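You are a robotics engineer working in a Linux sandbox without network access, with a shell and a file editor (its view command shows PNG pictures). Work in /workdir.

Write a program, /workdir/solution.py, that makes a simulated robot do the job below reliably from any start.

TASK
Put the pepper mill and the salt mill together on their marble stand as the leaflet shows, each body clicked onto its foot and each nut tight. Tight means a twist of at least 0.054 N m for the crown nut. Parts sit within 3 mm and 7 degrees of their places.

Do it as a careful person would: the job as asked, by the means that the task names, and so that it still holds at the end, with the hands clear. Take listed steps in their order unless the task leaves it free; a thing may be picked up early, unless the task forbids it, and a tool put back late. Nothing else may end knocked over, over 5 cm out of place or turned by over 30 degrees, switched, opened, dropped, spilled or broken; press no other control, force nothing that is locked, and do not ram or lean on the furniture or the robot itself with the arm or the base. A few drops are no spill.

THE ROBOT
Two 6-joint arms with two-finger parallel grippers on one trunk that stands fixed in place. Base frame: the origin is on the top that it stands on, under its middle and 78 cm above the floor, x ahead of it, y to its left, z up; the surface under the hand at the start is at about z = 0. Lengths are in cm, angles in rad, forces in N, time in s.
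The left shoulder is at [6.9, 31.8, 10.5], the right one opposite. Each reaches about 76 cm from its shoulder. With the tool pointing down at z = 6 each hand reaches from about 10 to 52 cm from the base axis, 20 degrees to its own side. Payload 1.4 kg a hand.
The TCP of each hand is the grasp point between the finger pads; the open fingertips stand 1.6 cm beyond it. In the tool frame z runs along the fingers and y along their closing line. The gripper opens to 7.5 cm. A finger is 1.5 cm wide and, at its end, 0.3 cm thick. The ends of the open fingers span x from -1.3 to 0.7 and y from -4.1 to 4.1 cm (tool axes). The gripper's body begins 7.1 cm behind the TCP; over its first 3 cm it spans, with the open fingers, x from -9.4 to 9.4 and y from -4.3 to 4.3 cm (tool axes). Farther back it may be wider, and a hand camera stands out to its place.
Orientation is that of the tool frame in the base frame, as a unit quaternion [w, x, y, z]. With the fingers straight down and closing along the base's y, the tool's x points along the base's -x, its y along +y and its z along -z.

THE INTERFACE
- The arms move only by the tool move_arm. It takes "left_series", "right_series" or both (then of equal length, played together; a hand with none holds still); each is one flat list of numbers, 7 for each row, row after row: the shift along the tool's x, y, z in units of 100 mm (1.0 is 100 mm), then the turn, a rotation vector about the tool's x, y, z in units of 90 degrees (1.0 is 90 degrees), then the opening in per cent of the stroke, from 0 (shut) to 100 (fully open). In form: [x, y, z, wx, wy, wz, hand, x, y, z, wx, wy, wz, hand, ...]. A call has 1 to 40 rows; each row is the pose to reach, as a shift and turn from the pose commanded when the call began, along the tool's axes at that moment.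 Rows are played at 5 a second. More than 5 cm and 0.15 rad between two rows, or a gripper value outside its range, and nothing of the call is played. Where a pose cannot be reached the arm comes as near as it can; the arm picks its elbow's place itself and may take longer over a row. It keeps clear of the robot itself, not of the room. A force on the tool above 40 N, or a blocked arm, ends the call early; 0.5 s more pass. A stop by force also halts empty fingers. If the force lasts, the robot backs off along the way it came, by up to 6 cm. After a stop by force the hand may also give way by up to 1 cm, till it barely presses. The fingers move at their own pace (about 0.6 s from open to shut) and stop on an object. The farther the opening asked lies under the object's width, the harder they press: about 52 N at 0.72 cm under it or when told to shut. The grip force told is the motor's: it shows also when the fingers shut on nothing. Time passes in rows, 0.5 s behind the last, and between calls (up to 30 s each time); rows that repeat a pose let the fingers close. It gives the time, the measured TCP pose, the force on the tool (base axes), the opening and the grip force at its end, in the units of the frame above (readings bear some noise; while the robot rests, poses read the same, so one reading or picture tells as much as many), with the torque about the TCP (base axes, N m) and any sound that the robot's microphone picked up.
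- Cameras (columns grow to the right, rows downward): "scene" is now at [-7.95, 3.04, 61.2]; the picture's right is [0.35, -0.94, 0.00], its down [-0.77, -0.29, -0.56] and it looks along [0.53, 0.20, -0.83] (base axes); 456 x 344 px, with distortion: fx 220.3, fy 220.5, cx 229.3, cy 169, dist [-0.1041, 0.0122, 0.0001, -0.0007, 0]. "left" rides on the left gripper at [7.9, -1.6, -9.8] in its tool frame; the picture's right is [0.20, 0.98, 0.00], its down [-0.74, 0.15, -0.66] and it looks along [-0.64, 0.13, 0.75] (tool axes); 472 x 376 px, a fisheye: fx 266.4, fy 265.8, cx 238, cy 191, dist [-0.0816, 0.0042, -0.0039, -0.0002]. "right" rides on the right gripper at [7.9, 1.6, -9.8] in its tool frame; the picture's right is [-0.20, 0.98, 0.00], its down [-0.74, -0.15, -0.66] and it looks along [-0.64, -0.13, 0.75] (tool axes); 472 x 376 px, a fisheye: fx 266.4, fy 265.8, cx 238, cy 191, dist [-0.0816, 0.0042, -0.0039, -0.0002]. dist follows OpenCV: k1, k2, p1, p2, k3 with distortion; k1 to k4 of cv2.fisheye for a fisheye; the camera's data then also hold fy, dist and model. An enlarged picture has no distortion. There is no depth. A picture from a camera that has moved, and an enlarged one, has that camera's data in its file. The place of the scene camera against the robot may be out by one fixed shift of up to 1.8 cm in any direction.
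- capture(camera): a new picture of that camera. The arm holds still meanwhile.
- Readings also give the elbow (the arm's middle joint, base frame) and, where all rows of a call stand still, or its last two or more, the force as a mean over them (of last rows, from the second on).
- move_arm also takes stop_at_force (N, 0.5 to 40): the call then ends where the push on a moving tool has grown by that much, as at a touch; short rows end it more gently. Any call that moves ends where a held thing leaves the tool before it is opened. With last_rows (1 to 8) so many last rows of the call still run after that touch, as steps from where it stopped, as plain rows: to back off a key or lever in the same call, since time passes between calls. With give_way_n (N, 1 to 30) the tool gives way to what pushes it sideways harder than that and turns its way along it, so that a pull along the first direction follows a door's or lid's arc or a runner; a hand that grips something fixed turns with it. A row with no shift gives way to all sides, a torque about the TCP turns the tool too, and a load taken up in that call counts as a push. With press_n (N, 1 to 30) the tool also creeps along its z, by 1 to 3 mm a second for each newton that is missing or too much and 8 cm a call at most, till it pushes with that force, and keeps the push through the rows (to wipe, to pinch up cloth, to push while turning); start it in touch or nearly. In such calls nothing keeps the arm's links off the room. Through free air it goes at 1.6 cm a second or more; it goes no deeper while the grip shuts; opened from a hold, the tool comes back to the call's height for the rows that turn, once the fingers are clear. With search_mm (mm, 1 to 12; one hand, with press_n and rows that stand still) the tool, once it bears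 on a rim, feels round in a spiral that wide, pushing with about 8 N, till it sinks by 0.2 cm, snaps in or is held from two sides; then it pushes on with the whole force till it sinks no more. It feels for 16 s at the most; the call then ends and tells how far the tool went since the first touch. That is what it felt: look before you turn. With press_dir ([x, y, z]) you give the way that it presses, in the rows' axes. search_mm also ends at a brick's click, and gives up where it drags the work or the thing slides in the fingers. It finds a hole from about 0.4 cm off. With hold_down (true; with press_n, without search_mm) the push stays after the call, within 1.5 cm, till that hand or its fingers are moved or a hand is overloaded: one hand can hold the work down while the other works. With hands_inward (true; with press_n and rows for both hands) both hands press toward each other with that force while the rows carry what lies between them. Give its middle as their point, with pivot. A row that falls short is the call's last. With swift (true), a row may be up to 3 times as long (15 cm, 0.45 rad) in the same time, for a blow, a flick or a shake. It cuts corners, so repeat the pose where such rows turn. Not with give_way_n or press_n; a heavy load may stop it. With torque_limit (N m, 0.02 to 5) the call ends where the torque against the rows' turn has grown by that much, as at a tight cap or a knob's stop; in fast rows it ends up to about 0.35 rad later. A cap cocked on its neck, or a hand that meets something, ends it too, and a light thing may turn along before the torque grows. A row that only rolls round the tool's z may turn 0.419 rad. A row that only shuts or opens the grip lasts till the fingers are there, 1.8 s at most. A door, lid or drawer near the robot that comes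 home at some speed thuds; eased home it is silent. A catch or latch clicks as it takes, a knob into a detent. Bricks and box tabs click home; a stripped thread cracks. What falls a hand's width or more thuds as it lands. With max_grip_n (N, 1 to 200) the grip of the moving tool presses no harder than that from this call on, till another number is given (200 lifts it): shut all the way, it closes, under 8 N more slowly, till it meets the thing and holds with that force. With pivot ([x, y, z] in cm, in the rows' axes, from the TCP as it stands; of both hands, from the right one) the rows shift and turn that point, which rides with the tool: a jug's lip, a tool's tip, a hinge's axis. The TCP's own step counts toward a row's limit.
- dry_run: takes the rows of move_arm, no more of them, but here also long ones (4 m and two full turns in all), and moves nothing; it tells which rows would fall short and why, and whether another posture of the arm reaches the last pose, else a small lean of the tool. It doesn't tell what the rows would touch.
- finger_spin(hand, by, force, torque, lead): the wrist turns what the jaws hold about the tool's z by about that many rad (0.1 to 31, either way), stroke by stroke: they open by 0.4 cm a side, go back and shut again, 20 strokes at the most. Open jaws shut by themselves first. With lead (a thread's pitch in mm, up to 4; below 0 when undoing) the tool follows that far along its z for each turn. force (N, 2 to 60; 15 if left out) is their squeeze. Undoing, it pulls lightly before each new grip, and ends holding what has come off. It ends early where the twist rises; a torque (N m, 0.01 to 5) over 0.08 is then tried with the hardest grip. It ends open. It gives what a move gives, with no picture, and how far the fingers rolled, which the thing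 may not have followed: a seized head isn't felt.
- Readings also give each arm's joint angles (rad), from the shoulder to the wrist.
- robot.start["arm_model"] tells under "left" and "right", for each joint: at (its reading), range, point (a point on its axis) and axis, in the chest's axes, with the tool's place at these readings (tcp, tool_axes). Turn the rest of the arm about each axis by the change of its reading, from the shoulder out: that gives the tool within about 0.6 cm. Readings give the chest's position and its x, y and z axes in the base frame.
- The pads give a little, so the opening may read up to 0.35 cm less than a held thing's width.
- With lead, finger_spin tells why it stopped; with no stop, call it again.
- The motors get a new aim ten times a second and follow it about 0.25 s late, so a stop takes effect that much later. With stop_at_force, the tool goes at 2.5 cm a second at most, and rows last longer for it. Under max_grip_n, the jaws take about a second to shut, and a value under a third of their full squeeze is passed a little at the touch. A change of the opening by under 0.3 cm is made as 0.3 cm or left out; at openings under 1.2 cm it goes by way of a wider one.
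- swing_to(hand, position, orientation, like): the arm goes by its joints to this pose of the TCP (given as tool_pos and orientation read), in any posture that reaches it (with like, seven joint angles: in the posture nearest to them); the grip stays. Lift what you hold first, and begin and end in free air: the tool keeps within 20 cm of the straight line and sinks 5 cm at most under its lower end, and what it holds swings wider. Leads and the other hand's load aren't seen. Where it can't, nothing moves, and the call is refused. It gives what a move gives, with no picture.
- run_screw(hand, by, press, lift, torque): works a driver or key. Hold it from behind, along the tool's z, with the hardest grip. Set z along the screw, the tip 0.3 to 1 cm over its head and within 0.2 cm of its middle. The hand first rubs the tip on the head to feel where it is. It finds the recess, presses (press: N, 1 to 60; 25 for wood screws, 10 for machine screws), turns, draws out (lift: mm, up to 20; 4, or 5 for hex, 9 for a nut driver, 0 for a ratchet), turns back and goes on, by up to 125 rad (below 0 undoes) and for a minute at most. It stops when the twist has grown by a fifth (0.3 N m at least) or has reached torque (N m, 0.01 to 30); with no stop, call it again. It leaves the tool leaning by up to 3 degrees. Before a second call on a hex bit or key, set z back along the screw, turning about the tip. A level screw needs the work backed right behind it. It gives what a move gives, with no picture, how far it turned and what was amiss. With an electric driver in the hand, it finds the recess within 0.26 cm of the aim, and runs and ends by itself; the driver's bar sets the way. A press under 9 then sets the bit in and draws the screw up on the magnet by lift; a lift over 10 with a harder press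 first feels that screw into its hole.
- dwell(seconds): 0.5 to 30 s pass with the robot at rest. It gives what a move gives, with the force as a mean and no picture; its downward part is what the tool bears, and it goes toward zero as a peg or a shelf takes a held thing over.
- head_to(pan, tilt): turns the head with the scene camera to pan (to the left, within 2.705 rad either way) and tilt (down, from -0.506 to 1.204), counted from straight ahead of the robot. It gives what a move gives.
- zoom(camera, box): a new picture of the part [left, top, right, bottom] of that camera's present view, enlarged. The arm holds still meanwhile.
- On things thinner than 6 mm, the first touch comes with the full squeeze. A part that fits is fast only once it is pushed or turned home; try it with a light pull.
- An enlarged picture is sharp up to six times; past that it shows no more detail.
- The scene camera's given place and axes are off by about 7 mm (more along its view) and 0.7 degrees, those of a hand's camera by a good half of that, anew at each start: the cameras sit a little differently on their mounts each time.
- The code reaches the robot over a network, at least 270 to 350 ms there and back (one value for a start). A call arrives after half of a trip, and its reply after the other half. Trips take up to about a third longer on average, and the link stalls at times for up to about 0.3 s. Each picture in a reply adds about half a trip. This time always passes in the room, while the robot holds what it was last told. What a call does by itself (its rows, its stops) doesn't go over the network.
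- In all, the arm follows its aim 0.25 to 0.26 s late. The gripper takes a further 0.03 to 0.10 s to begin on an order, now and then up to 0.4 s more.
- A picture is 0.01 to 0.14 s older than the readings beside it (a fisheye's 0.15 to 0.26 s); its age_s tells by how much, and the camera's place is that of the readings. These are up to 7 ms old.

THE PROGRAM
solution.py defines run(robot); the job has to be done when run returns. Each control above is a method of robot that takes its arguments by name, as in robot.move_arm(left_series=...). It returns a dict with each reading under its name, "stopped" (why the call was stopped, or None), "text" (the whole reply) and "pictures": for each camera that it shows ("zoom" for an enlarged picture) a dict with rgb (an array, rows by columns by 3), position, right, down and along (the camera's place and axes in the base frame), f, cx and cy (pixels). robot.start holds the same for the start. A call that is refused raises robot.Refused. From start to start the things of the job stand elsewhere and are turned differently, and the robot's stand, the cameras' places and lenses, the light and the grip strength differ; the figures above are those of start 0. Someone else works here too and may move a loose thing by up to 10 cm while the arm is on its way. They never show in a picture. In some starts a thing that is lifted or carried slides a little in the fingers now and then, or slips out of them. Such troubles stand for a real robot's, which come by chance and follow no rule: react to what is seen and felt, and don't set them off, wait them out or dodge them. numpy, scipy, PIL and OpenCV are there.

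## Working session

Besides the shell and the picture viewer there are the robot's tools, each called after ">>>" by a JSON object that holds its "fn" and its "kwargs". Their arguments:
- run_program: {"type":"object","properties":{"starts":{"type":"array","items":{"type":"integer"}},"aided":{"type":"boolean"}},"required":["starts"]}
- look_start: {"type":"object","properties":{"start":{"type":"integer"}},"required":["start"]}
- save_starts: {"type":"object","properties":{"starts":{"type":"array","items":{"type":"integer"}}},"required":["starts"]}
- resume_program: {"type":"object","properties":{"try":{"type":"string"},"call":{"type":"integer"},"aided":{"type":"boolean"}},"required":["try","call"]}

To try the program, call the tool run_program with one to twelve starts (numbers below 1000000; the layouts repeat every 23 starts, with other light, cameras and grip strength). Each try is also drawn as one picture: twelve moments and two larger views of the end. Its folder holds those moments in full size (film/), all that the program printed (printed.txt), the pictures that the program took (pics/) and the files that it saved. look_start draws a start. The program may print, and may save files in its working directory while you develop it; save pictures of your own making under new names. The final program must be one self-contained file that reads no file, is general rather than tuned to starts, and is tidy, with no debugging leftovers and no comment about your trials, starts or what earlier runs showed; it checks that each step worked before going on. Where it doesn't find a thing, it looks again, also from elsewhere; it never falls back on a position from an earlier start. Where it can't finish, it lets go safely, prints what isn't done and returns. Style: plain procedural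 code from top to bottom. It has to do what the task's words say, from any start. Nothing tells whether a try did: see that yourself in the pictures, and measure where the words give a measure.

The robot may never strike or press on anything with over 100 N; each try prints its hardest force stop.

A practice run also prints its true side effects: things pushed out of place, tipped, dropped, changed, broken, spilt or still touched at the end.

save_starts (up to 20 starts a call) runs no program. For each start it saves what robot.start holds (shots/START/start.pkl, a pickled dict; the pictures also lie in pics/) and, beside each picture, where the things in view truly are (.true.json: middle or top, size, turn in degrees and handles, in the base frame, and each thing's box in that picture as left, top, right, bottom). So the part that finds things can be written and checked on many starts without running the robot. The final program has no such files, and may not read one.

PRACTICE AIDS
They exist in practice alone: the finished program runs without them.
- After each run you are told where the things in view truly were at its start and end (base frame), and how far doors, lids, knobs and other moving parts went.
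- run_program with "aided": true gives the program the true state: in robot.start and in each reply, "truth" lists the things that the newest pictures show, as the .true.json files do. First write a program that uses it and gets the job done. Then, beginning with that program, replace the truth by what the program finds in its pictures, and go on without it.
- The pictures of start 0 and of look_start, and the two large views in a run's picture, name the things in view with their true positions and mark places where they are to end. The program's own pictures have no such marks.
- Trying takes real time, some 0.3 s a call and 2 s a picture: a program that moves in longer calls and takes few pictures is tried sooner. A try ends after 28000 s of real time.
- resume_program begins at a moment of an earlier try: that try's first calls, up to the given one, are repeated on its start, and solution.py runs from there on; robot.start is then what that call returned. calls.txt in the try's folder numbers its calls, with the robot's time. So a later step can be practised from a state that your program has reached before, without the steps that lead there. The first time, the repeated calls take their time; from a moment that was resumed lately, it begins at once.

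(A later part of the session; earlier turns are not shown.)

```bash
cd /workdir; cat src/4_survey.py src/5_parts.py
```

```text
# ---------------------------------------------------------------- calibration

def bearing(point):
    out = point - S.arm.points[0]
    return np.arctan2(out[1], out[0])


def lookout(heading, distance=17, z=25, tilt=27 * DEG):
    """A pose above everything on the table, looking outward from the arm's base."""
    base = S.arm.points[0]
    return (np.array([base[0] + distance * np.cos(heading), base[1] + distance * np.sin(heading), z]),
            tool_axes(heading, tilt))


def rise_from_start():
    """Go straight up, then draw the hand in and to the left, out of the scene camera's view."""
    reset_aim()
    P, R = tool_pose()
    heading = bearing(P)
    move((P + UP * max(0, 14.5 - P[2]), R), (np.r_[P[:2], 25], tool_axes(heading, 30 * DEG)), lookout(heading))
    move(*[lookout(a) for a in np.linspace(heading, 60 * DEG, 3)[1:] if abs(heading - 60 * DEG) > 0.3],
         lookout(60 * DEG))


def calibrate_mount():
    """Find where the hand camera sits, from the outline of the open fingers."""
    for _ in range(3):
        P, R = tool_pose()
        cam = look(P + np.array([(0, -4.2, 1), (0, 4.2, 1), (-2, 0, -3)]) @ R.T, 1.5)
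        guesses = [thing('fingers', P + depth * unit(P - cam.pos), R, width=S.width)
                   for depth in np.arange(-1.6, 1.7, 0.2)]
        fingers = max(guesses, key=lambda guess: snap(cam, guess, (), 1.4, cam.R))
        refine([cam], [fingers], [slack(fingers, [.5] * 3)])
        S.mount.pos = S.mount.pos - R.T @ (fingers.pos - P)
        if fingers.support > 0.62:
            return
        move(lookout(bearing(P) - 25 * DEG))
    raise Trouble('the fingers were not seen clearly')


def find_stand():
    """Search the scene camera's picture for the stand, at any place and turn."""
    lens = S.lens['scene']
    z = BLOCK_THICK + STAND_THICK
    ahead = lens.pos + lens.R[:, 2] * (z - lens.pos[2]) / lens.R[2, 2]
    for middle in [ahead + offset for offset in ([0, 0, 0], [0, 25, 0], [0, -25, 0], [20, 0, 0])]:
        cam = look(middle, 32, 'scene')
        guesses = []
        shifts = grid(24, 0.6)
        for yaw in np.arange(0, 180, 6) * DEG:
            scores = match(cam, outline(cam, thing('stand', middle, rot(UP * yaw)), spacing=6), shifts, 0.8)
            guesses.append((scores.max(), middle + shifts[scores.argmax()], yaw))
        for _, pos, yaw in sorted(guesses, key=lambda g: -g[0])[:3]:
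            close = look(pos, 12, 'scene')
            stands = [thing('stand', pos, rot(UP * (yaw + flip))) for flip in (0, np.pi)]
            for stand in stands:
                snap(close, stand, (), 2.0)
                refine([close], [stand], [slack(stand, [1, 1, 1], [.01, .01, .1])])
            stand = max(stands, key=lambda s: s.support)
            if stand.support > 0.55:
                pos = close.pos + (stand.pos - close.pos) * (z - close.pos[2]) / (stand.pos - close.pos)[2]
                S.stand = thing('stand', pos, rot(UP * np.arctan2(stand.R[1, 0], stand.R[0, 0])))
                return stand.pos
    raise Trouble('the marble stand was not found')


def sight_stand(reach, others=()):
    """Measure the hand camera's pose against the stand and refit the arm's errors to all such sights."""
    corners = S.stand.pos + np.array([(x, y, 0) for x in (-4.6, 4.6) for y in (-9, 9)]) @ S.stand.R.T
    cam = look(corners, 0.7 + reach)
    best = None
    for yaw in np.array([0, -4, 4, -8, 8][:5 if reach > 2 else 1]) * DEG:
        stand = thing('stand', S.stand.pos, rot(UP * yaw) @ S.stand.R)
        snap(cam, stand, others, reach)
        spread = refine([cam], [stand], [slack(stand, [reach] * 3, [.03 * reach] * 3)], others,
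                        (12, 10, 8, 6, 4, 3, 2.5))
        if best is None or stand.support > best[0].support:
            best = stand, spread
        if stand.support > 0.75:
            break
    stand, spread = best
    if stand.support < 0.55:
        return False
    doubt = spread + np.diag([.04] * 3 + [.002] * 3) ** 2
    S.sights.append((S.q, (stand.pos - cam.pos) @ cam.R, cam.R.T @ stand.R, np.linalg.inv(np.linalg.cholesky(doubt))))
    fit_errors()
    return True


def fit_errors():
    def misses(x):
        errors, pos, R = x[:-4] * ERROR_SPREAD, x[-4:-1], rot(UP * x[-1])
        out = [x[:-4], [(pos[2] - BLOCK_THICK - STAND_THICK) / 0.5]]
        for q, seen_pos, seen_R, whiten in S.sights:
            eye, axes = hand_camera_pose(q, errors)
            out.append(whiten @ np.r_[eye + axes @ seen_pos - pos, rotvec(axes @ seen_R @ R.T)])
        return np.concatenate(out)

    x = np.r_[S.errors / ERROR_SPREAD, S.stand.pos, np.arctan2(S.stand.R[1, 0], S.stand.R[0, 0])]
    miss = misses(x)
    J = np.array([(misses(x + 1e-3 * e) - miss) / 1e-3 for e in np.eye(len(x))]).T
    for step in range(8):
        weight = 1 / np.sqrt(1 + (miss / 2) ** 2 * (step > 1))
        x = x - np.linalg.solve(J.T @ (J * weight[:, None]), J.T @ (weight * miss))
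        miss = misses(x)
    S.errors, S.stand.pos, S.stand.R = x[:-4] * ERROR_SPREAD, x[-4:-1], rot(UP * x[-1])


def calibrate_arm():
    """Look at the stand from several postures, the low ones last."""
    S.sights = []
    for turn, side, back, z, tilt in ((0, 0, 13, 25, 27), (40, 0, 6, 22, 30), (0, 8, 9, 23, 38), (-40, 0, 6, 22, 30),
                                      (0, -7, 9, 22, 20), (25, 0, 7, 14, 8), (-20, 0, 6, 14, 38), (0, 0, 3, 22, 22)):
        heading = bearing(S.stand.pos)
        P = S.stand.pos + rot(UP * (heading + turn * DEG)) @ [-back, side, 0]
        move((np.r_[P[:2], z], tool_axes(heading + turn * DEG, tilt * DEG)))
        sight_stand(4.0 if len(S.sights) < 1 else 2.0 if len(S.sights) < 3 else 1.2)
    if len(S.sights) < 5:
        raise Trouble('the stand was not seen well enough to calibrate the arm')


def get_ready(robot):
    S.robot, S.parts, S.holders, S.held = robot, {}, [], None
    learn_arm(robot.start)
    S.lens = {name: camera_of(robot.start['pictures'][name]) for name in ('left', 'scene')}
    P, R = chain(S.q)[:2]
    S.mount = thing('mount', (S.lens['left'].pos - P) @ R, R.T @ S.lens['left'].R)
    rise_from_start()
    calibrate_mount()
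    seen = find_stand()
    move(lookout(30 * DEG))
    calibrate_arm()
    S.lens['scene'].pos = S.lens['scene'].pos + S.stand.pos - seen


# ---------------------------------------------------------------- finding the parts

def colours_at(cam, X, others):
    """Logarithms of red/green, green/blue and blue at those of the points that the camera sees."""
    X = X[in_frame(cam, project(cam, X)) & ~hidden_by_hand(cam, X)]
    for other in others:
        X = X[~hidden_by_turned(other, X, cam.pos)]
    if not len(X):
        return np.zeros((0, 3))
    r, g, b = np.log(sample(cam.rgb, project(cam, X)[None])[0] + 8.0).T
    return np.c_[r - g, g - b, b]


def circle(part, r, h, count=24):
    angle = np.arange(count) * 2 * np.pi / count
    return on_axis(part, h) + r * np.c_[np.cos(angle), np.sin(angle)] @ part.R[:, :2].T


def appearance(cams, part, others):
    """How much of the ground round a part is board, and the part's colour against that ground."""
    ground, colours = [], []
    r, h = {'shaft': (0.6, 2.2), 'ring': (1.45, 1.9)}.get(part.kind, (0.7 * radius(part.kind), 0.6 * height(part.kind)))
    for cam in cams:
        around = colours_at(cam, circle(part, footprint(part.kind) + 0.6, 0), others + [part])
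        on_board = (np.abs(around[:, :2] - S.board_colour) < [0.14, 0.22]).all(1)
        own = colours_at(cam, circle(part, r, h), others)
        ground += list(on_board)
        if len(own) > 8 and on_board.sum() > 2:
            colours.append(np.median(own, axis=0) - np.median(around[on_board], axis=0))
    return (np.mean(ground), np.median(colours, axis=0)) if colours else (0.0, np.zeros(3))


def mills_for(kind, colour):
    """The mills that a part of this colour may belong to."""
    wood = ['salt'] if colour[0] < -0.4 else ['pepper'] if colour[0] > 0.17 and colour[1] > 0.05 else []
    if kind in WOODEN:
        return wood
    if wood or colour[1] > (0.08 if kind == 'ring' else -0.08):
        return []
    if kind in ('ring', 'shaft'):
        return ['salt' if colour[2] > 0.2 else 'pepper']
    return list(MILLS)


def footprint(kind):
    return radius('holder' if kind == 'shaft' else kind)


def with_holder(part):
    """A part on the board together with what it stands in."""
    if part.kind != 'shaft':
        return [part]
    return [part, thing('holder', np.r_[on_axis(part, 1.2)[:2], board_z()])]


def seen_score(cams, part, others, shifts, grain):
    """Match of a part's outline in all pictures that show it, for each shift."""
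    total, views = np.zeros(len(shifts)), 0.6
    centres = on_axis(part, min(height(part.kind) / 2, 2)) + shifts
    for cam in cams:
        seen = in_frame(cam, project(cam, centres), 8) & ~hidden_by_hand(cam, centres)
        for other in others:
            seen &= ~hidden_by_turned(other, centres, cam.pos)
        if seen.any():
            edges = np.vstack([outline(cam, piece, with_holder(part), 3, False) for piece in with_holder(part)])
            edges = edges[edges[:, 2] < board_z() + 5] if part.kind == 'shaft' else edges
            total = total + seen * match(cam, edges, shifts, grain)
            views = views + seen
    return total / views


def has_room(pos, kind, others):
    on_stand = np.abs((pos - S.stand.pos) @ S.stand.R)[..., :2] < np.add(STAND_HALF, footprint(kind) - 0.6)
    free = ~on_stand.all(-1)
    for other in others:
        free = free & (flat_distance(pos, other.pos) > footprint(kind) + footprint(other.kind) - 0.6)
    return free


def candidates(cams, kind, others):
    """Places on the board that look like this kind of part, the likeliest first."""
    grain = 0.2 if radius(kind) < 1.2 else 0.3
    shifts, found = grid(3, grain), []
    for tile in np.r_[S.stand.pos[:2], board_z()] + grid(42, 6):
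        if 12 < flat_distance(tile, S.arm.points[0]) < 54:
            scores = seen_score(cams, thing(kind, tile), [], shifts, grain) * has_room(tile + shifts, kind, others)
            for _ in range(3):
                best = scores.argmax()
                found.append((scores[best], tile + shifts[best]))
                scores[flat_distance(shifts, shifts[best]) < 1.5] = 0
    parts = []
    for score, pos in sorted(found, key=lambda f: -f[0]):
        if score < 0.12 or len(parts) > 9:
            break
        part = thing(kind, pos)
        ground, part.colour = appearance(cams, part, others)
        if ground > 0.45 and mills_for(kind, part.colour):
            shifts = grid(0.6, 0.1)
            scores = seen_score(cams, part, others, shifts, 0.15)
            part.pos, part.score = pos + shifts[scores.argmax()], scores.max() * min(1, ground / 0.7)
            parts.append(part)
    return sorted(parts, key=lambda p: -p.score)


def find_lean(cams, shaft, others, reach):
    """Turn a shaft about its lower end to where its rod is seen."""
    leans, pivot = grid(reach, reach / 14), on_axis(shaft, 1.0)
    scores = np.zeros(len(leans))
    for cam in cams:
        edges = outline(cam, shaft, others, 2)
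        for h in np.arange(4, 14, 1.5):
            piece = edges[np.abs((edges[:, :3] - shaft.pos) @ shaft.R[:, 2] - h) < 0.75]
            scores += match(cam, piece, leans * (h - 1), max(0.08, reach / 14 * h))
    best = leans[(scores * (1 - 0.1 * (leans ** 2).sum(1) / reach ** 2)).argmax()]
    shaft.R = swing(shaft.R[:, 2], unit(shaft.R[:, 2] + best)) @ shaft.R
    shaft.pos = pivot - shaft.R[:, 2]


def study_shaft(shaft):
    """Look at a shaft from two sides, since it may lean in its holder."""
    holder, cams = shaft.holder, []
    for turn in np.array([-30, 30]) * np.sign(bearing(shaft.pos) - bearing(tool_pose()[0])) * DEG:
        heading = bearing(shaft.pos) + turn
        move((np.r_[(shaft.pos + rot(UP * heading) @ [-9, 0, 0])[:2], 23], tool_axes(heading, 23 * DEG)))
        cam = look([shaft.pos, on_axis(shaft, 14)], 3.5)
        cam.pos -= best_shift(cam, [holder, thing('cone', shaft.pos)], things(shaft), 1.8, cam.R)[0]
        cams.append(cam)
    find_lean(cams, shaft, things(), 0.28)
    refine(cams, [shaft, holder], [slack(shaft, [.05] * 3, [.05, .05, 0], about=on_axis(shaft, 1)),
                                   *[slack(cam, [.2] * 3) for cam in cams]], things())


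def things(but=None):
    """Everything that stands on the board or the stand."""
    return [t for t in [*S.parts.values(), *S.holders] if t is not but and t is not S.held]


def survey():
    """Look over the whole board and find the parts that are still loose."""
    S.parts = {key: part for key, part in S.parts.items() if part.fitted}
    S.holders = [part.holder for part in S.parts.values() if part.kind == 'shaft']
    cams = []
    for turn in np.arange(-48, 61, 18) * DEG:
        move(lookout(bearing(S.stand.pos) + turn, 16, 22.5, 21 * DEG))
        eye, axes = hand_camera_pose()
        cams.append(look(eye + axes @ [0, -4, 30], 15))
    before = S.stand.pos + box((-6, -7, -8), range(-8, 9), [-STAND_THICK]) @ S.stand.R.T
    S.board_colour = np.median(np.vstack([colours_at(cam, before, things()) for cam in cams]), axis=0)[:2]
    for kind in ('body', 'foot', 'head', 'ring', 'shaft', 'spring', 'nut'):
        if all((mill, kind) in S.parts for mill in MILLS):
            continue
        for part in candidates(cams, kind, things()):
            mills = [mill for mill in mills_for(kind, part.colour) if (mill, kind) not in S.parts]
            if mills and has_room(part.pos, kind, things()):
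                part.mill, part.fitted = mills[0], False
                S.parts[part.mill, kind] = part
                if kind == 'shaft':
                    part.holder = with_holder(part)[1]
                    S.holders.append(part.holder)
    S.area = half_spaces(np.array([t.pos[:2] for t in things()] + [S.stand.pos[:2] + k for k in np.eye(2)]))
    for shaft in [part for part in S.parts.values() if part.kind == 'shaft' and not part.fitted]:
        study_shaft(shaft)
```

```bash
cd /workdir; cat src/6_moves.py src/7_work.py; cat dev/hooks.py dev/mk.sh
```

```text
# ---------------------------------------------------------------- moving among the parts

def surface(part):
    """Points on a turned part, about 0.8 cm apart."""
    profile = PROFILE[part.kind]
    section = np.vstack([np.linspace(a, b, int(np.linalg.norm(b - a) / 0.8) + 1, endpoint=False)
                         for a, b in zip(profile, np.roll(profile, -1, 0))])
    return np.vstack([circle(part, r, h, int(8 * r) + 3) for r, h in section])


def obstacles(*but):
    top = S.stand.pos + box(np.linspace(-4.6, 4.6, 10), np.linspace(-9, 9, 19), [0]) @ S.stand.R.T
    return np.vstack([top] + [surface(t) for t in things() if not any(t is b for b in but)])


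def clearance(poses, opening, cloud, held=None):
    """Least distance of the hand and what it holds from the cloud of points and from the board."""
    pieces = hand_pieces(opening)
    rear = np.vstack(pieces[4:])
    if held is not None:
        inside = thing(held.kind, *held.hold)
        pieces.append(np.vstack([circle(inside, radius(held.kind), h, 10) for h in (0, height(held.kind))]))
    pieces, gap = [half_spaces(piece) for piece in pieces], np.inf
    for P, R in poses:
        X = (cloud[flat_distance(cloud, P) < 20] - P) @ R
        gap = min([gap, (rear @ R[2]).min() + P[2] - board_z()]
                  + [(X @ planes[:, :3].T + planes[:, 3]).max(1).min(initial=np.inf) for planes in pieces])
    return gap


def raised(P, R, z):
    """The pose lifted to at least z, and leaning outward as far as the arm needs to reach it."""
    if z <= P[2]:
        return P, R
    P, outward = np.r_[P[:2], z], rot(UP * bearing(P)) @ [0, -1, 0]
    for more in np.arange(0, 46, 5) * DEG:
        if joint_room(posture_for(P, rot(outward * more) @ R)) > 0.04:
            return P, rot(outward * more) @ R
    raise Trouble('a pose is out of reach')


def travel(P, R, opening=None):
    """Go up, across and down to a pose, at the lowest height that clears everything."""
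    start, cloud, best = tool_pose(), obstacles(), (-np.inf, None)
    opening = S.opening if opening is None else opening
    width = S.width if S.held else max(opening, S.width)
    needed = min(1.8, clearance([start, (P, R)], width, cloud, S.held) - 0.1)
    for z in np.arange(max(start[0][2], P[2]), 33, 1.5):
        try:
            legs = [raised(*start, z), raised(P, R, z), (P, R)]
            postures = postures_along([leg for leg, last in zip(legs, [start] + legs) if leg[0] is not last[0]], 3.2)
        except Trouble:
            continue
        gap = clearance([tool_pose(q) for q in postures], width, cloud, S.held)
        best = max(best, (gap, postures), key=lambda b: b[0])
        if gap >= needed:
            break
    if best[0] < min(needed, 0.5):
        raise Trouble('there is no free way for the hand')
    if play(aims_along(best[1]), [opening] * len(best[1])):
        raise Trouble('the arm was stopped on its way')


def shoulder_arc(about):
    """How the point `about` (tool frame) moves for each rad of the shoulder."""
    P, R = chain(S.q)[:2]
    return jacobian(S.q, P + R @ about)[:3, 1]


def miss_below(goal, about):
    """By how much the shoulder's arc would carry the point `about` past the goal."""
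    P, R = tool_pose()
    miss, arc = goal - P - R @ about, shoulder_arc(about)
    return (miss - arc * miss[2] / arc[2])[:2]


def trim(goal, about, tolerance):
    """Aim the shoulder's arc at the goal. The wrist is rocked less and less, which overcomes its friction."""
    bias = np.zeros(3)
    for _ in range(2):
        miss = miss_below(goal, about)
        if np.linalg.norm(miss) < tolerance:
            return
        P, R = chain(S.q)[:2]
        J, arc = jacobian(S.q, P + R @ about)[:, 3:], shoulder_arc(about)
        A = np.vstack([J[:2] - np.outer(arc[:2] / arc[2], J[2]), 2.5 * J[3:]])
        wrist = S.q[3:] + np.linalg.lstsq(A, np.r_[miss, 0, 0, 0], rcond=None)[0]
        play([np.r_[(S.q - DROOP)[:3], wrist + bias + swing_size * FRICTION[3:]]
              for swing_size in np.repeat([1.4, -1.3, 1.15, -1.0, 0.85, -0.6, 0], 2)[:-1]])
        bias += 0.6 * (wrist - S.q[3:])


def dip(depth, about):
    """Lower the hand by the shoulder alone; friction holds the other joints."""
    turn, rest = -depth / shoulder_arc(about)[2], S.q - DROOP
    count = int(abs(depth) / 0.2) + 2
    return play([rest + np.eye(6)[1] * (turn * u + np.sign(turn) * FRICTION[1]) for u in np.linspace(0, 1, count)])


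def pushing(force, about):
    """The change of aim that makes the point `about` push with this force (N)."""
    P, R = chain(S.q)[:2]
    return jacobian(S.q, P + R @ about)[:3].T @ force / 100 / STIFFNESS
# ---------------------------------------------------------------- picking up

# Height of the fingertips on the part, its width there, opening to come with, squeeze (N), tilts (degrees).
GRIP = {
    'foot': SimpleNamespace(h=0.65, width=5.0, opening=6.8, force=20, tilts=(18, 24, 30)),
    'shaft': SimpleNamespace(h=7.0, width=0.6, opening=4.0, force=25, tilts=(35, 40)),
    'ring': SimpleNamespace(h=1.6, width=3.2, opening=5.0, force=20, tilts=(42, 39)),
    'spring': SimpleNamespace(h=1.6, width=1.16, opening=3.0, force=8, tilts=(36, 40)),
    'body': SimpleNamespace(h=3.4, width=4.8, opening=7.0, force=45, tilts=(32, 36)),
    'head': SimpleNamespace(h=1.2, width=5.05, opening=7.0, force=20, tilts=(25, 30)),
    'nut': SimpleNamespace(h=0.4, width=1.68, opening=3.4, force=12, tilts=(24, 28)),
}


def grasp_pose(part, heading, tilt):
    R = swing(UP, part.R[:, 2]) @ tool_axes(heading, tilt)
    return on_axis(part, GRIP[part.kind].h) - R @ TIP, R


def hover_pose(part, heading, tilt):
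    """Just above the part, or just before a shaft."""
    P, R = grasp_pose(part, heading, tilt)
    if part.kind == 'shaft':
        return P + rot(UP * heading) @ [-3.5, 0, 2.5], R
    return P + UP * (height(part.kind) - GRIP[part.kind].h + 1.3), R


def overhang(P, R):
    """How far the hand stands out over the surroundings, beyond the area of the parts."""
    palm = P + box((-9.5, 1.3), (-5.5, 5.5), [-7]) @ R.T
    return max(0, (palm[:, :2] @ S.area[:, :2].T + S.area[:, 2]).max() - 5)


def share_seen(eye, part, others):
    X = circle(part, radius(part.kind), 0.3, 12)
    return 1 - np.any([X[:, 0] > np.inf] + [hidden_by_turned(other, X, eye) for other in others], axis=0).mean()


def heading_merit(mill, heading):
    """At a mill the hand should point outward, yet crosswise to the scene camera's view."""
    view = unit((seat(mill) - S.lens['scene'].pos) * [1, 1, 0])
    return 2 * min(abs(np.cross(view, rot(UP * heading)[:, 0])[2]), 0.8) - 0.8 * (heading - bearing(seat(mill))) ** 2


def plan_grasp(part):
    """The heading and tilt with the most room and a free view."""
    grip, cloud, plans = GRIP[part.kind], obstacles(part), []
    for rank, tilt in enumerate(np.array(grip.tilts) * DEG):
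        for turn in np.arange(-84, 85, 12) * DEG:
            heading = bearing(part.pos) + turn
            hover, (P, R) = hover_pose(part, heading, tilt), grasp_pose(part, heading, tilt)
            poses = [hover, ((hover[0] + P) / 2, R), (P, R), (P + 3 * UP, R)]
            room = min(joint_room(posture_for(*pose)) for pose in poses)
            if room > 0.04:
                gap = clearance(poses, grip.opening, cloud)
                view = share_seen(hover[0] + R @ S.mount.pos, part, things(part))
                merit = min(gap, 2.2) + 5 * min(room, 0.2) + view - 0.3 * (abs(turn) + rank + overhang(P, R))
                if part.kind == 'shaft':
                    merit += max(heading_merit(part.mill, heading + k) for k in np.arange(-2, 3) * np.pi / 2)
                plans.append((merit - 10 * (gap < 0.2), heading, tilt))
    if not plans or max(plans)[0] < -5:
        raise Trouble(f'there is no room to grip the {part.mill} {part.kind}')
    return max(plans)[1:]


def sight_loose(part, reach):
    """Measure a loose part afresh with the hand camera. Tells whether it is there."""
    cam = look([part.pos, on_axis(part, height(part.kind))], radius(part.kind) + 0.5 + reach)
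    if part.kind == 'shaft':
        shift = best_shift(cam, [part.holder, part], things(), reach, np.eye(3))[0]
        part.pos, part.holder.pos = part.pos + shift, part.holder.pos + shift
        find_lean([cam], part, things(), 0.04)
        refine([cam], [part, part.holder], [slack(part, [.2, .2, .1], [.02, .02, 0]),
                                            slack(part.holder, [.2, .2, .1])], things())
    else:
        snap(cam, part, things(), reach)
        refine([cam], [part], [slack(part, [.3, .3, .2])], things(), (14, 10, 7, 5, 4, 3, 2.5))
    return part.support > 0.45


def hold(part):
    """Note where the part now sits in the hand."""
    P, R = tool_pose()
    part.hold = (part.pos - P) @ R, R.T @ part.R


def off_grip(part):
    P, R = tool_pose()
    return on_axis(part, GRIP[part.kind].h) - P - R @ TIP


def pick(part):
    grip = GRIP[part.kind]
    heading, tilt = plan_grasp(part)
    travel(*hover_pose(part, heading, tilt), grip.opening)
    if not sight_loose(part, 2.0):
        raise Trouble(f'the {part.mill} {part.kind} is not where it was')
    move(hover_pose(part, heading, tilt), grasp_pose(part, heading, tilt), step=1.5)
    for _ in range(3):
        if not sight_loose(part, 0.6):
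            raise Trouble(f'the {part.mill} {part.kind} is not between the fingers')
        if np.linalg.norm(off_grip(part)) < 0.4:
            break
        move(grasp_pose(part, heading, tilt))
    trim(on_axis(part, grip.h), TIP, 0.1)
    if abs(off_grip(part)[2]) > 0.1:
        dip(-off_grip(part)[2], TIP)
    set_jaws(0, max_grip_n=grip.force)
    if not grip.width - 0.5 < S.width < grip.width + 0.3:
        raise Trouble(f'the {part.mill} {part.kind} was not gripped')
    hold(part)
    part.hold[0][1] -= (part.hold[0] + grip.h * part.hold[1][:, 2])[1]
    S.held = part
    P, R = tool_pose()
    move((P + 3.5 * part.R[:, 2], R), step=1.2)


# ---------------------------------------------------------------- putting on

# Height of each part's lower end over the stand's top when it is in its place.
LEVEL = {'foot': 0, 'shaft': -0.8, 'ring': 0.4, 'spring': 1.9, 'body': 1.3, 'head': 9.0, 'nut': 11.7}


def carried(part):
    """Update the held part's pose from the hand's."""
    P, R = tool_pose()
    part.pos, part.R = P + R @ part.hold[0], R @ part.hold[1]


def pose_holding(part, pos, R, axis=UP):
    """The tool pose nearest to R that has the held part's lower end at pos, along axis."""
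    R = swing(R @ part.hold[1][:, 2], axis) @ R
    return pos - R @ part.hold[0], R


def stack(mill):
    return [part for (owner, _), part in S.parts.items() if owner == mill and part.fitted]


def level_of(part):
    return part.pos[2] - S.stand.pos[2]


def on_mill(mill, level):
    """The point of a mill's axis at this height; the shaft may lean a little in its socket."""
    shaft = S.parts[mill, 'shaft']
    if not shaft.fitted:
        return seat(mill) + level * UP
    return seat(mill) + level * shaft.R[:, 2] / shaft.R[2, 2]


def plan_fitting(part, top):
    """Tool axes for putting a part on its mill."""
    R, plans = tool_pose()[1], []
    cloud, goal = obstacles(*stack(part.mill)), seat(part.mill)
    turns = bearing(goal) - np.arctan2(-R[1, 0], -R[0, 0]) + np.arange(-60, 61, 10) * DEG
    if part.kind == 'shaft':
        peg = S.stand.R.T @ R @ part.hold[1][:, 0]
        turns = np.arange(-2, 3) * np.pi / 2 - np.arctan2(peg[1], peg[0])
    for turn in turns:
        turned = rot(UP * turn) @ R
        poses = [pose_holding(part, goal + UP * h, turned) for h in np.linspace(top, LEVEL[part.kind] + 0.5, 4)]
        room = min(joint_room(posture_for(*pose)) for pose in poses)
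        if room > 0.02:
            gap = clearance(poses, GRIP[part.kind].opening, cloud)
            merit = heading_merit(part.mill, np.arctan2(-turned[1, 0], -turned[0, 0]))
            plans.append((min(gap, 2) + 10 * min(room, 0.12) + merit, poses[0][1]))
    if not plans:
        raise Trouble(f'the {part.mill} mill is out of reach')
    return max(plans, key=lambda plan: plan[0])[1]


def watch(part, reach):
    """Measure a part against its mill in both cameras. Tells whether it was seen."""
    if part is S.held:
        carried(part)
    level, shaft = level_of(part), S.parts[part.mill, 'shaft']
    fixed = [t for t in stack(part.mill) if t is not part] + [S.stand]
    below = thing('rim', on_mill(part.mill, 0 if level < 6 else min(level - 2.5, 8.5)))
    points = np.vstack([circle(part, radius(part.kind), 0), circle(part, radius(part.kind), min(height(part.kind), 9)),
                        circle(below, 2.9, 0)])
    cams = [look(points, 0.3 + reach), look(np.vstack([points, seat(part.mill)]), 1 + reach, 'scene')]
    others = things(part) + [part]
    for cam in cams:
        cam.pos -= best_shift(cam, fixed, others, reach + 0.2, cam.R)[0]
    snap(cams[0], part, others, reach + 0.2, cams[0].R)
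    slacks = [slack(part, [.3] * 3, [.03, .08, .03], tool_pose()[1], on_axis(part, GRIP[part.kind].h)),
              *[slack(cam, [.2] * 3) for cam in cams]]
    if shaft.fitted and shaft is not part:
        slacks.append(slack(shaft, [0, 0, .02], [.03, .03, 0], about=seat(part.mill)))
    refine(cams, [part] + fixed, slacks, others, (14, 10, 7, 5, 4, 3, 2.5))
    hold(part)
    return part.support > 0.4


def line_up(part, R, level, gap, tolerance):
    """Bring the held part to just over a level of its mill, aimed at the mill's axis."""
    for _ in range(5):
        goal = on_mill(part.mill, level)
        miss = np.linalg.norm(miss_below(goal, part.hold[0]))
        if miss > 0.45 or abs(level_of(part) - level - gap) > 0.3 or lean(part) > 3 * DEG:
            move(pose_holding(part, goal + gap * UP, R), step=1.5)
        elif miss > tolerance:
            trim(goal, part.hold[0], 0.7 * tolerance)
        else:
            return
        if not watch(part, 0.3):
            raise Trouble(f'the {part.mill} {part.kind} is out of sight')


def let_go(part):
    set_jaws(min(GRIP[part.kind].width + 1.4, FULL_OPENING))
    S.held = None
    P, R = tool_pose()
    move((P - 3.5 * R[:, 2], R), step=1.5)
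# ---- dev hooks
import pickle, time, gzip, base64
np.set_printoptions(precision=2,suppress=True,linewidth=200)
DEV=SimpleNamespace(log=[],n=0,shots=0,t0=time.time(),last={},off=False,views=[])
class Tap:
    def __init__(s,r): s.r=r; s.start=r.start; s.Refused=r.Refused; DEV.log.append(('start',{},dict(r.start))); DEV.last=r.start
    def __getattr__(s,n):
        def f(**k):
            try: r=getattr(s.r,n)(**k)
            except s.Refused as e:
                print('REFUSED',n,e); DEV.n+=1; DEV.log.append((n,k,str(e))); raise
            DEV.n+=1; DEV.log.append((n,k,r))
            if 'time_s' in r: DEV.last=r
            if 'truth' in r: DEV.truth=r['truth']
            if r.get('stopped'): print('STOPPED',n,r['stopped'])
            for l in r['text'].split('\n'):
                if not l.startswith(('time_s','left','right','chest','head pan')) and 'times; it has' not in l and 'stops so far' not in l: print('   TEXT',DEV.n,l[:300])
            return r
        return f
def dump():
    if not DEV.off: pickle.dump(DEV.log,open('log.pkl','wb'));pickle.dump(DEV.views,open('views.pkl','wb'))
def say(*a): print(f"[{DEV.n} {DEV.last.get('time_s',0):.0f}s]",*a,flush=True)
def truth(name):
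    return [t for t in getattr(DEV,'truth',[]) if name in t['name']]
def show(cams,items,others=(),tag=''):
    for cam in cams:
        im=cv2.resize(np.ascontiguousarray((255*(cam.rgb[:,:,::-1]/255.)**0.75).astype(np.uint8)),None,fx=1.5,fy=1.5)
        for it,col in zip(items,[(0,255,0),(255,0,255),(0,255,255),(255,255,0),(0,0,255)]*9):
            for u,v in np.round((project(cam,outline(cam,it,list(items)+list(others))[:,:3])+.5)*1.5-.5).astype(int): im[v:v+2,u:u+2]=col
        cv2.putText(im,f'{DEV.n} {tag} '+' '.join(f'{it.kind}:{getattr(it,"support",0):.2f}' for it in items),(5,22),0,0.7,(0,0,255),2)
        cv2.imwrite(f'fit_{DEV.n:04d}_{DEV.shots:03d}.jpg',im,[1,88]);DEV.shots+=1
_refine=refine
def refine(cams,items,slacks,others=(),widths=(10,7,5,4,3,2.5)):
    r=_refine(cams,items,slacks,others,widths)
    if not getattr(DEV,'quiet',False):
        show(cams,items,others)
        import copy
        DEV.views.append((DEV.n,[SimpleNamespace(**{k:copy.copy(v) for k,v in vars(c).items() if k not in('image','fields')}) for c in cams],copy.deepcopy((items,list(others)))))
    return r
def checkpoint(tag):
    d={k:v for k,v in vars(S).items() if k!='robot'}
    for l in d['lens'].values(): l.rgb=l.image=None
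    pickle.dump(d,open(f'ck_{DEV.n+getattr(DEV,"base",0):04d}_{tag}.pkl','wb')); dump()
def restore(robot,b):
    vars(S).update(pickle.loads(gzip.decompress(base64.b64decode(b)))); S.robot=robot

def pt(name):
    for t in truth(name):
        if abs(t['centre'][0]-S.stand.pos[0])<3.5 and abs(t['centre'][1]-S.stand.pos[1])<9: print('   TRUE',t['name'],t['centre'],t['yaw'],t['tilt'],t['foot_top_z'])
if 'watch' in globals():
    _sl=sight_loose
    def sight_loose(part,reach):
        p0=part.pos.copy();ok=_sl(part,reach);say('sight',part.kind,'moved',part.pos-p0,'z',round(part.pos[2]-board_z(),2),'sup',round(part.support,2),'off',off_grip(part));return ok
    _w=watch
    def watch(part,reach):
        if part is S.held: carried(part)
        p0=part.pos.copy();ok=_w(part,reach);sh=S.parts[part.mill,'shaft']
        say('watch',part.kind,'d',part.pos-p0,'L',round(level_of(part),2),'off',(part.pos-on_mill(part.mill,level_of(part)))[:2],'lean',(part.R[:2,2]/DEG).round(1),'rod',(sh.R[:2,2]/DEG).round(1),'s',round(part.support,2));return ok
    _t=trim
    def trim(goal,about,tolerance):
        a=miss_below(goal,about);n=DEV.n;_t(goal,about,tolerance)
        if DEV.n>n: say('trim',a,'->',miss_below(goal,about),DEV.n-n)
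#!/bin/bash
# mk.sh TEST [checkpoint.pkl]
cd /workdir; cat src/*.py dev/hooks.py > solution.py
if [ -n "$2" ]; then python3 -c "
import gzip,base64,re;print('CK=',base64.b64encode(gzip.compress(open('$2','rb').read())));print('DEV.base=',int(re.search(r'ck_(\d+)','$2').group(1)))" >> solution.py; fi
cat dev/$1.py >> solution.py; python3 -m py_compile solution.py; date
```

```bash
cd /workdir; cat dev/t_a.py dev/t_c.py dev/t_d.py dev/t_sur.py dev/replay.py dev/grid.py; ls runs; ls runs/017_start0; tail -30 runs/017_start0/printed.txt; nproc; free -g
```

```text
def pt(name):
    for t in truth(name): print('   TRUE',t['name'],t['centre'],t['yaw'],t['tilt'],t['foot_top_z'])
_sl=sight_loose
def sight_loose(part,reach):
    p0=part.pos.copy();ok=_sl(part,reach);P,R=tool_pose();say('sight',part.kind,'moved',part.pos-p0,'z',round(part.pos[2]-board_z(),2),'sup',round(part.support,2),'miss',on_axis(part,GRIP[part.kind].h)-P-R@TIP);return ok
_w=watch
def watch(part,reach):
    carried(part);p0=part.pos.copy();ok=_w(part,reach);say('watch',part.kind,'moved',part.pos-p0,'to mouth',part.pos-mouth(part),'lean',part.R[:2,2]/DEG,'sup',round(part.support,2));return ok
_t=trim
def trim(goal,about,tolerance=.03):
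    P,R=tool_pose();a=(goal-P-R@about)[:2];n=DEV.n;_t(goal,about,tolerance);P,R=tool_pose();say('trim',a,'->',(goal-P-R@about)[:2],DEV.n-n)
def rough(part):
    R=plan_fitting(part);travel(*pose_holding(part,mouth(part)+2.5*UP,R));watch(part,.7)
    move(pose_holding(part,mouth(part)+.8*UP,R),step=1);watch(part,.3)
    trim(mouth(part),part.hold[0]);watch(part,.3)
    return R
def run(robot):
    restore(Tap(robot),CK)
    try:
        X=np.array([p.pos[:2] for p in S.parts.values()]);S.area=half_spaces(X)
        for m in MILLS:
            sh=S.parts[m,'shaft'];sh.R=np.eye(3);sh.holder=min(S.holders,key=lambda h:flat_distance(h.pos,sh.pos));sh.pos=sh.holder.pos.copy()
            study_shaft(sh);say('lean',sh.R[:2,2]/DEG,sh.support)
        part=S.parts['pepper','foot'];pick(part);say('width',S.width);R=rough(part)
        move(pose_holding(part,seat('pepper')-.1*UP,R),step=.4);watch(part,.3);pt('pepper mill foot')
        for dz in (.3,.6,.9,1.2):
            P,R1=chain(S.aim)[:2];play([joints_for(P-.3*UP,R1,S.aim,chain)]*3);say('push',S.aim-S.q,DEV.last['left_wrist_force'],DEV.last['left_wrist_torque'])
        set_jaws(6.2);P,R=tool_pose();move((P+4*UP,R));part.fitted=True;S.held=None;part.pos=seat('pepper');part.R=np.eye(3)
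        checkpoint('foot')
        part=S.parts['pepper','shaft'];pick(part);say('width',S.width);carried(part)
        look(on_axis(part,1),2.5);look(on_axis(part,1),2.5,'scene');pt('silver cone')
        checkpoint('shaft')
        R=rough(part);pt('silver cone')
    finally: dump()
def gate(part,R,level,gap,tol,depth):
    line_up(part,R,level,gap,tol);dip(level_of(part)-level+depth,part.hold[0]);watch(part,.3)
def start(kind,top,name):
    part=S.parts['pepper',kind];pick(part);R=plan_fitting(part,top);say('== width',S.width,'heading',np.arctan2(-R[1,0],-R[0,0])/DEG)
    travel(*pose_holding(part,on_mill('pepper',top),R));watch(part,.7);pt(name);return part,R
def end(part,name):
    pt(name);let_go(part);watch(part,.4);pt(name);part.fitted=True;checkpoint(part.kind)
def run(robot):
    restore(Tap(robot),CK)
    try:
        part,R=start('shaft',2.8,'silver cone');gate(part,R,0,.6,.05,.9);end(part,'silver cone')
        part,R=start('ring',14.8,'silver');move(pose_holding(part,on_mill('pepper',12),R),pose_holding(part,on_mill('pepper',3),R),step=1.5);watch(part,.3)
        gate(part,R,1.9,.4,.07,.7);end(part,'silver')
        part,R=start('spring',14.8,'spring');gate(part,R,13.3,.4,.05,.5);checkpoint('sp')
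        move(pose_holding(part,on_mill('pepper',3.2),R),step=1.2);watch(part,.3);end(part,'spring')
        b=S.parts['pepper','body'];R=tool_axes(bearing(b.pos),0*DEG)
        for z,t in ((24,25),):
            R=tool_axes(bearing(b.pos),t*DEG);travel(b.pos*[1,1,0]+UP*z+rot(UP*bearing(b.pos))@[4,0,0],R);look(on_axis(b,6),4)
    finally: dump()
def gate(part,R,level,gap,tol,depth):
    line_up(part,R,level,gap,tol);dip(level_of(part)-level+depth,part.hold[0]);watch(part,.3)
def start(kind,top,name):
    part=S.parts['pepper',kind];pick(part);R=plan_fitting(part,top);say('== width',S.width,'heading',np.arctan2(-R[1,0],-R[0,0])/DEG)
    travel(*pose_holding(part,on_mill('pepper',top),R));watch(part,.7);pt(name);return part,R
def end(part,name):
    let_go(part);part.pos=on_mill('pepper',LEVEL[part.kind]);part.R=np.eye(3);watch(part,.4);pt(name);part.fitted=True;checkpoint(part.kind)
def run(robot):
    restore(Tap(robot),CK)
    try:
        for k in ('ring','spring'): S.parts['pepper',k].pos=seat('pepper')+UP*LEVEL[k];S.parts['pepper',k].R=np.eye(3)
        part,R=start('body',14.3,'body')
        move(pose_holding(part,on_mill('pepper',3.5),R),step=1);watch(part,.3)
        line_up(part,R,1.9,.5,.12);checkpoint('bd2')
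        dip(level_of(part)-1.5,part.hold[0]);watch(part,.3);pt('body')
        base=S.q-DROOP
        for F in (6,10,14,18,22,26,30):
            play([base+pushing(-UP*F,part.hold[0])]*3);say(F,tool_pose()[0],DEV.last['left_wrist_force'])
            if 'click' in S.text: break
        watch(part,.3);pt('body');end(part,'')
        part,R=start('head',14.3,'head');gate(part,R,13.2,.4,.07,.5);pt('head');checkpoint('hd')
        move(pose_holding(part,on_mill('pepper',10),R),step=.7);watch(part,.3);pt('head');gate(part,R,9.5,.4,.12,.5);pt('head');end(part,'')
    finally: dump()
def report():
    ts=[t for t in truth('stand')];T=np.array(ts[0]['centre']) if ts else 0
    for k,p in S.parts.items(): print(k,(p.pos-S.stand.pos+[39.5,30.2,5.6]),p.R[:2,2]/DEG,round(p.score,2),p.colour)
def run(robot):
    try:
        DEV.quiet=True
        get_ready(Tap(robot));say('mount',S.mount.pos,'stand',S.stand.pos,len(S.sights))
        checkpoint('cal')
        survey();say('survey',len(S.parts))
        T={'body':[(43.5,51.2),(43.5,15)],'foot':[(35,51.2),(26.5,15.7)],'head':[(43.5,59.4),(35,59.4)],'ring':[(26,59.7),(26.5,24.7)],'shaft':[(44.5,43.8),(35.7,15)],'spring':[(28.5,53.7),(28.5,48.2)],'nut':[(23.3,53.7),(23.3,48.2)]}
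        out=''
        for (m,k),p in S.parts.items():
            rel=p.pos[:2]-S.stand.pos[:2]+[39.5,30.2];e=min(np.linalg.norm(rel-x) for x in (T[k] if k in('spring','nut') else [T[k][MILLS.index(m)]]))
            out+=f'{m[0]}{k} {e:.1f}/{p.score:.2f}'+(f' {p.colour[2]:.1f}' if k in('ring','shaft') else '')+(f' {(p.R[:2,2]/DEG).round()}' if k=='shaft' else '')+'; '
        print(out)
        checkpoint('sur')
    finally: dump()
"""replay.py RUNDIR : run current solution.py against logged replies (output in dev/rp)"""
import sys,pickle,os,glob,importlib.util
log=[l for l in pickle.load(open(sys.argv[1]+'/log.pkl','rb')) if l[0]!='note']
os.makedirs('/workdir/dev/rp',exist_ok=True);os.chdir('/workdir/dev/rp');[os.remove(f) for f in glob.glob('*')]
class End(BaseException): pass
class R:
    class Refused(Exception): pass
    start=log[0][2];i=0
    def __getattr__(s,n):
        def f(**k):
            R.i+=1
            if R.i>=len(log) or log[R.i][0]!=n: raise End(f'{R.i} {n}')
            if isinstance(log[R.i][2],str): raise R.Refused(log[R.i][2])
            return log[R.i][2]
        return f
sp=importlib.util.spec_from_file_location('sol','/workdir/solution.py');m=importlib.util.module_from_spec(sp);sp.loader.exec_module(m);m.DEV.off=True
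try: m.run(R())
except End as e: print('replay ended',e)
import cv2,numpy as np,sys
def grid(ims,n,out='/workdir/dev/a.png',sc=1.0,gamma=1.0):
    h=max(i.shape[0] for i in ims);w=max(i.shape[1] for i in ims)
    ims=[cv2.copyMakeBorder(i,0,h-i.shape[0],0,w-i.shape[1],0) for i in ims]
    while len(ims)%n: ims.append(ims[0]*0)
    g=np.vstack([np.hstack(ims[i:i+n]) for i in range(0,len(ims),n)])
    if gamma!=1: g=(255*(g/255.)**gamma).astype(np.uint8)
    if sc!=1: g=cv2.resize(g,None,fx=sc,fy=sc,interpolation=cv2.INTER_CUBIC if sc>1 else cv2.INTER_AREA)
    cv2.imwrite(out,g)
if __name__=='__main__':
    grid([cv2.imread(f) for f in sys.argv[4:]],int(sys.argv[1]),sc=float(sys.argv[2]),gamma=float(sys.argv[3]))
004_start8
005_start8
006_start8
007_start0
007_start3
008_start3
009_start13
009_start19
009_start2
009_start8
010_start0
010_start13
010_start2
010_start3
011_start0
012_start0
013_start0
014_start0
015_start0
016_start0
017_start0
calls.txt
ck_0236_bd2.pkl
ck_0252_body.pkl
ck_0274_hd.pkl
ck_0284_head.pkl
film
film.png
fit_0002_000.jpg
fit_0004_001.jpg
fit_0006_002.jpg
fit_0014_003.jpg
fit_0014_004.jpg
fit_0017_005.jpg
fit_0017_006.jpg
fit_0020_007.jpg
fit_0020_008.jpg
fit_0023_009.jpg
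fit_0023_010.jpg
fit_0026_011.jpg
fit_0026_012.jpg
fit_0030_013.jpg
fit_0030_014.jpg
fit_0033_015.jpg
fit_0033_016.jpg
fit_0042_017.jpg
fit_0042_018.jpg
fit_0046_019.jpg
fit_0046_020.jpg
fit_0048_021.jpg
fit_0050_022.jpg
fit_0052_023.jpg
fit_0054_024.jpg
fit_0059_025.jpg
fit_0059_026.jpg
fit_0062_027.jpg
fit_0062_028.jpg
fit_0065_029.jpg
fit_0065_030.jpg
fit_0068_031.jpg
fit_0068_032.jpg
fit_0071_033.jpg
fit_0071_034.jpg
fit_0074_035.jpg
fit_0074_036.jpg
fit_0078_037.jpg
fit_0078_038.jpg
log.pkl
pics
printed.txt
solution.py
views.pkl
[42 523s] watch body d [0.08 0.22 0.  ] L 0.37 off [-0.83  0.06] lean [ 4.5 -0.1] rod [0.5 0.4] s 0.69
   TRUE pepper mill body [39.4, 35.1, 11.0] -154.0 1 [6.9, 15.2]
[46 529s] watch body d [-0.19 -0.01  0.08] L 1.38 off [-0.18  0.01] lean [-0.4 -0.3] rod [ 0.2 -0.6] s 0.8
   TRUE pepper mill foot [39.4, 35.0, 6.6] -112.0 0 [5.6, 7.5]
   TRUE silver cone shaft [39.5, 35.0, 11.8] -90.0 0 [4.8, 18.8]
   TRUE silver burr ring [39.4, 35.1, 7.3] 132.0 0 [6.0, 8.6]
   TRUE mill spring [39.5, 35.1, 8.9] 179.0 0 [7.5, 10.3]
   TRUE pepper mill body [39.4, 35.0, 11.0] -154.0 0 [6.9, 15.1]
[48 538s] sight head moved [-0.33 -0.56 -0.26] z -0.26 sup 0.87 off [-0.22 -0.5  -3.82]
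[50 541s] sight head moved [ 0.15 -0.06 -0.08] z -0.34 sup 0.84 off [0.33 0.07 0.42]
[52 543s] sight head moved [0.1  0.11 0.09] z -0.25 sup 0.9 off [ 0.2  -0.05  0.38]
[54 545s] sight head moved [-0.04 -0.02 -0.08] z -0.33 sup 0.92 off [ 0.04  0.   -0.01]
[56 550s] == width 4.98 heading -22.52960100022417
[59 556s] watch head d [0.1  0.07 0.1 ] L 13.97 off [0.26 0.09] lean [-0.  -0.4] rod [-0.8 -0.3] s 0.91
   TRUE pepper mill head [39.6, 35.1, 21.1] -114.0 2 [19.4, 22.9]
[62 559s] watch head d [ 0.   -0.2  -0.05] L 13.14 off [ 0.01 -0.11] lean [-0.1  0.1] rod [-0.9 -0.3] s 0.84
[65 562s] watch head d [ 0.02 -0.03 -0.  ] L 13.61 off [-0.08 -0.06] lean [ 0.1 -0. ] rod [-1.  -0.3] s 0.82
[68 567s] watch head d [-0.06  0.05  0.08] L 13.09 off [-0.02  0.01] lean [1.  0.4] rod [-0.8 -0.3] s 0.84
   TRUE pepper mill head [39.4, 35.0, 20.3] -115.0 4 [18.4, 22.2]
[71 571s] watch head d [-0.06  0.18 -0.02] L 9.72 off [0.05 0.04] lean [0.4 0.4] rod [-1.2  0. ] s 0.8
   TRUE pepper mill head [39.5, 35.1, 16.9] -114.0 3 [15.0, 18.7]
[74 575s] watch head d [ 0.04 -0.03  0.11] L 9.23 off [ 0.15 -0.04] lean [2.6 0.6] rod [-1.   0.5] s 0.72
   TRUE pepper mill head [39.6, 35.1, 16.3] -114.0 4 [14.4, 18.2]
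[78 581s] watch head d [ 0.02 -0.11 -0.04] L 8.96 off [-0.02 -0.14] lean [0.7 0.4] rod [-0.8  0.7] s 0.84
   TRUE pepper mill foot [39.4, 35.0, 6.6] -111.0 0 [5.6, 7.5]
   TRUE silver cone shaft [39.5, 35.0, 11.8] -90.0 0 [4.8, 18.8]
   TRUE silver burr ring [39.4, 35.1, 7.3] 132.0 0 [6.0, 8.6]
   TRUE mill spring [39.5, 35.1, 8.9] 179.0 0 [7.5, 10.3]
   TRUE pepper mill head [39.5, 35.1, 16.2] -115.0 0 [14.5, 17.8]
   TRUE pepper mill body [39.4, 35.0, 11.0] -154.0 0 [6.9, 15.1]
2
               total        used        free      shared  buff/cache   available
Mem:               3           0           3           0           0           3
Swap:              0           0           0
```

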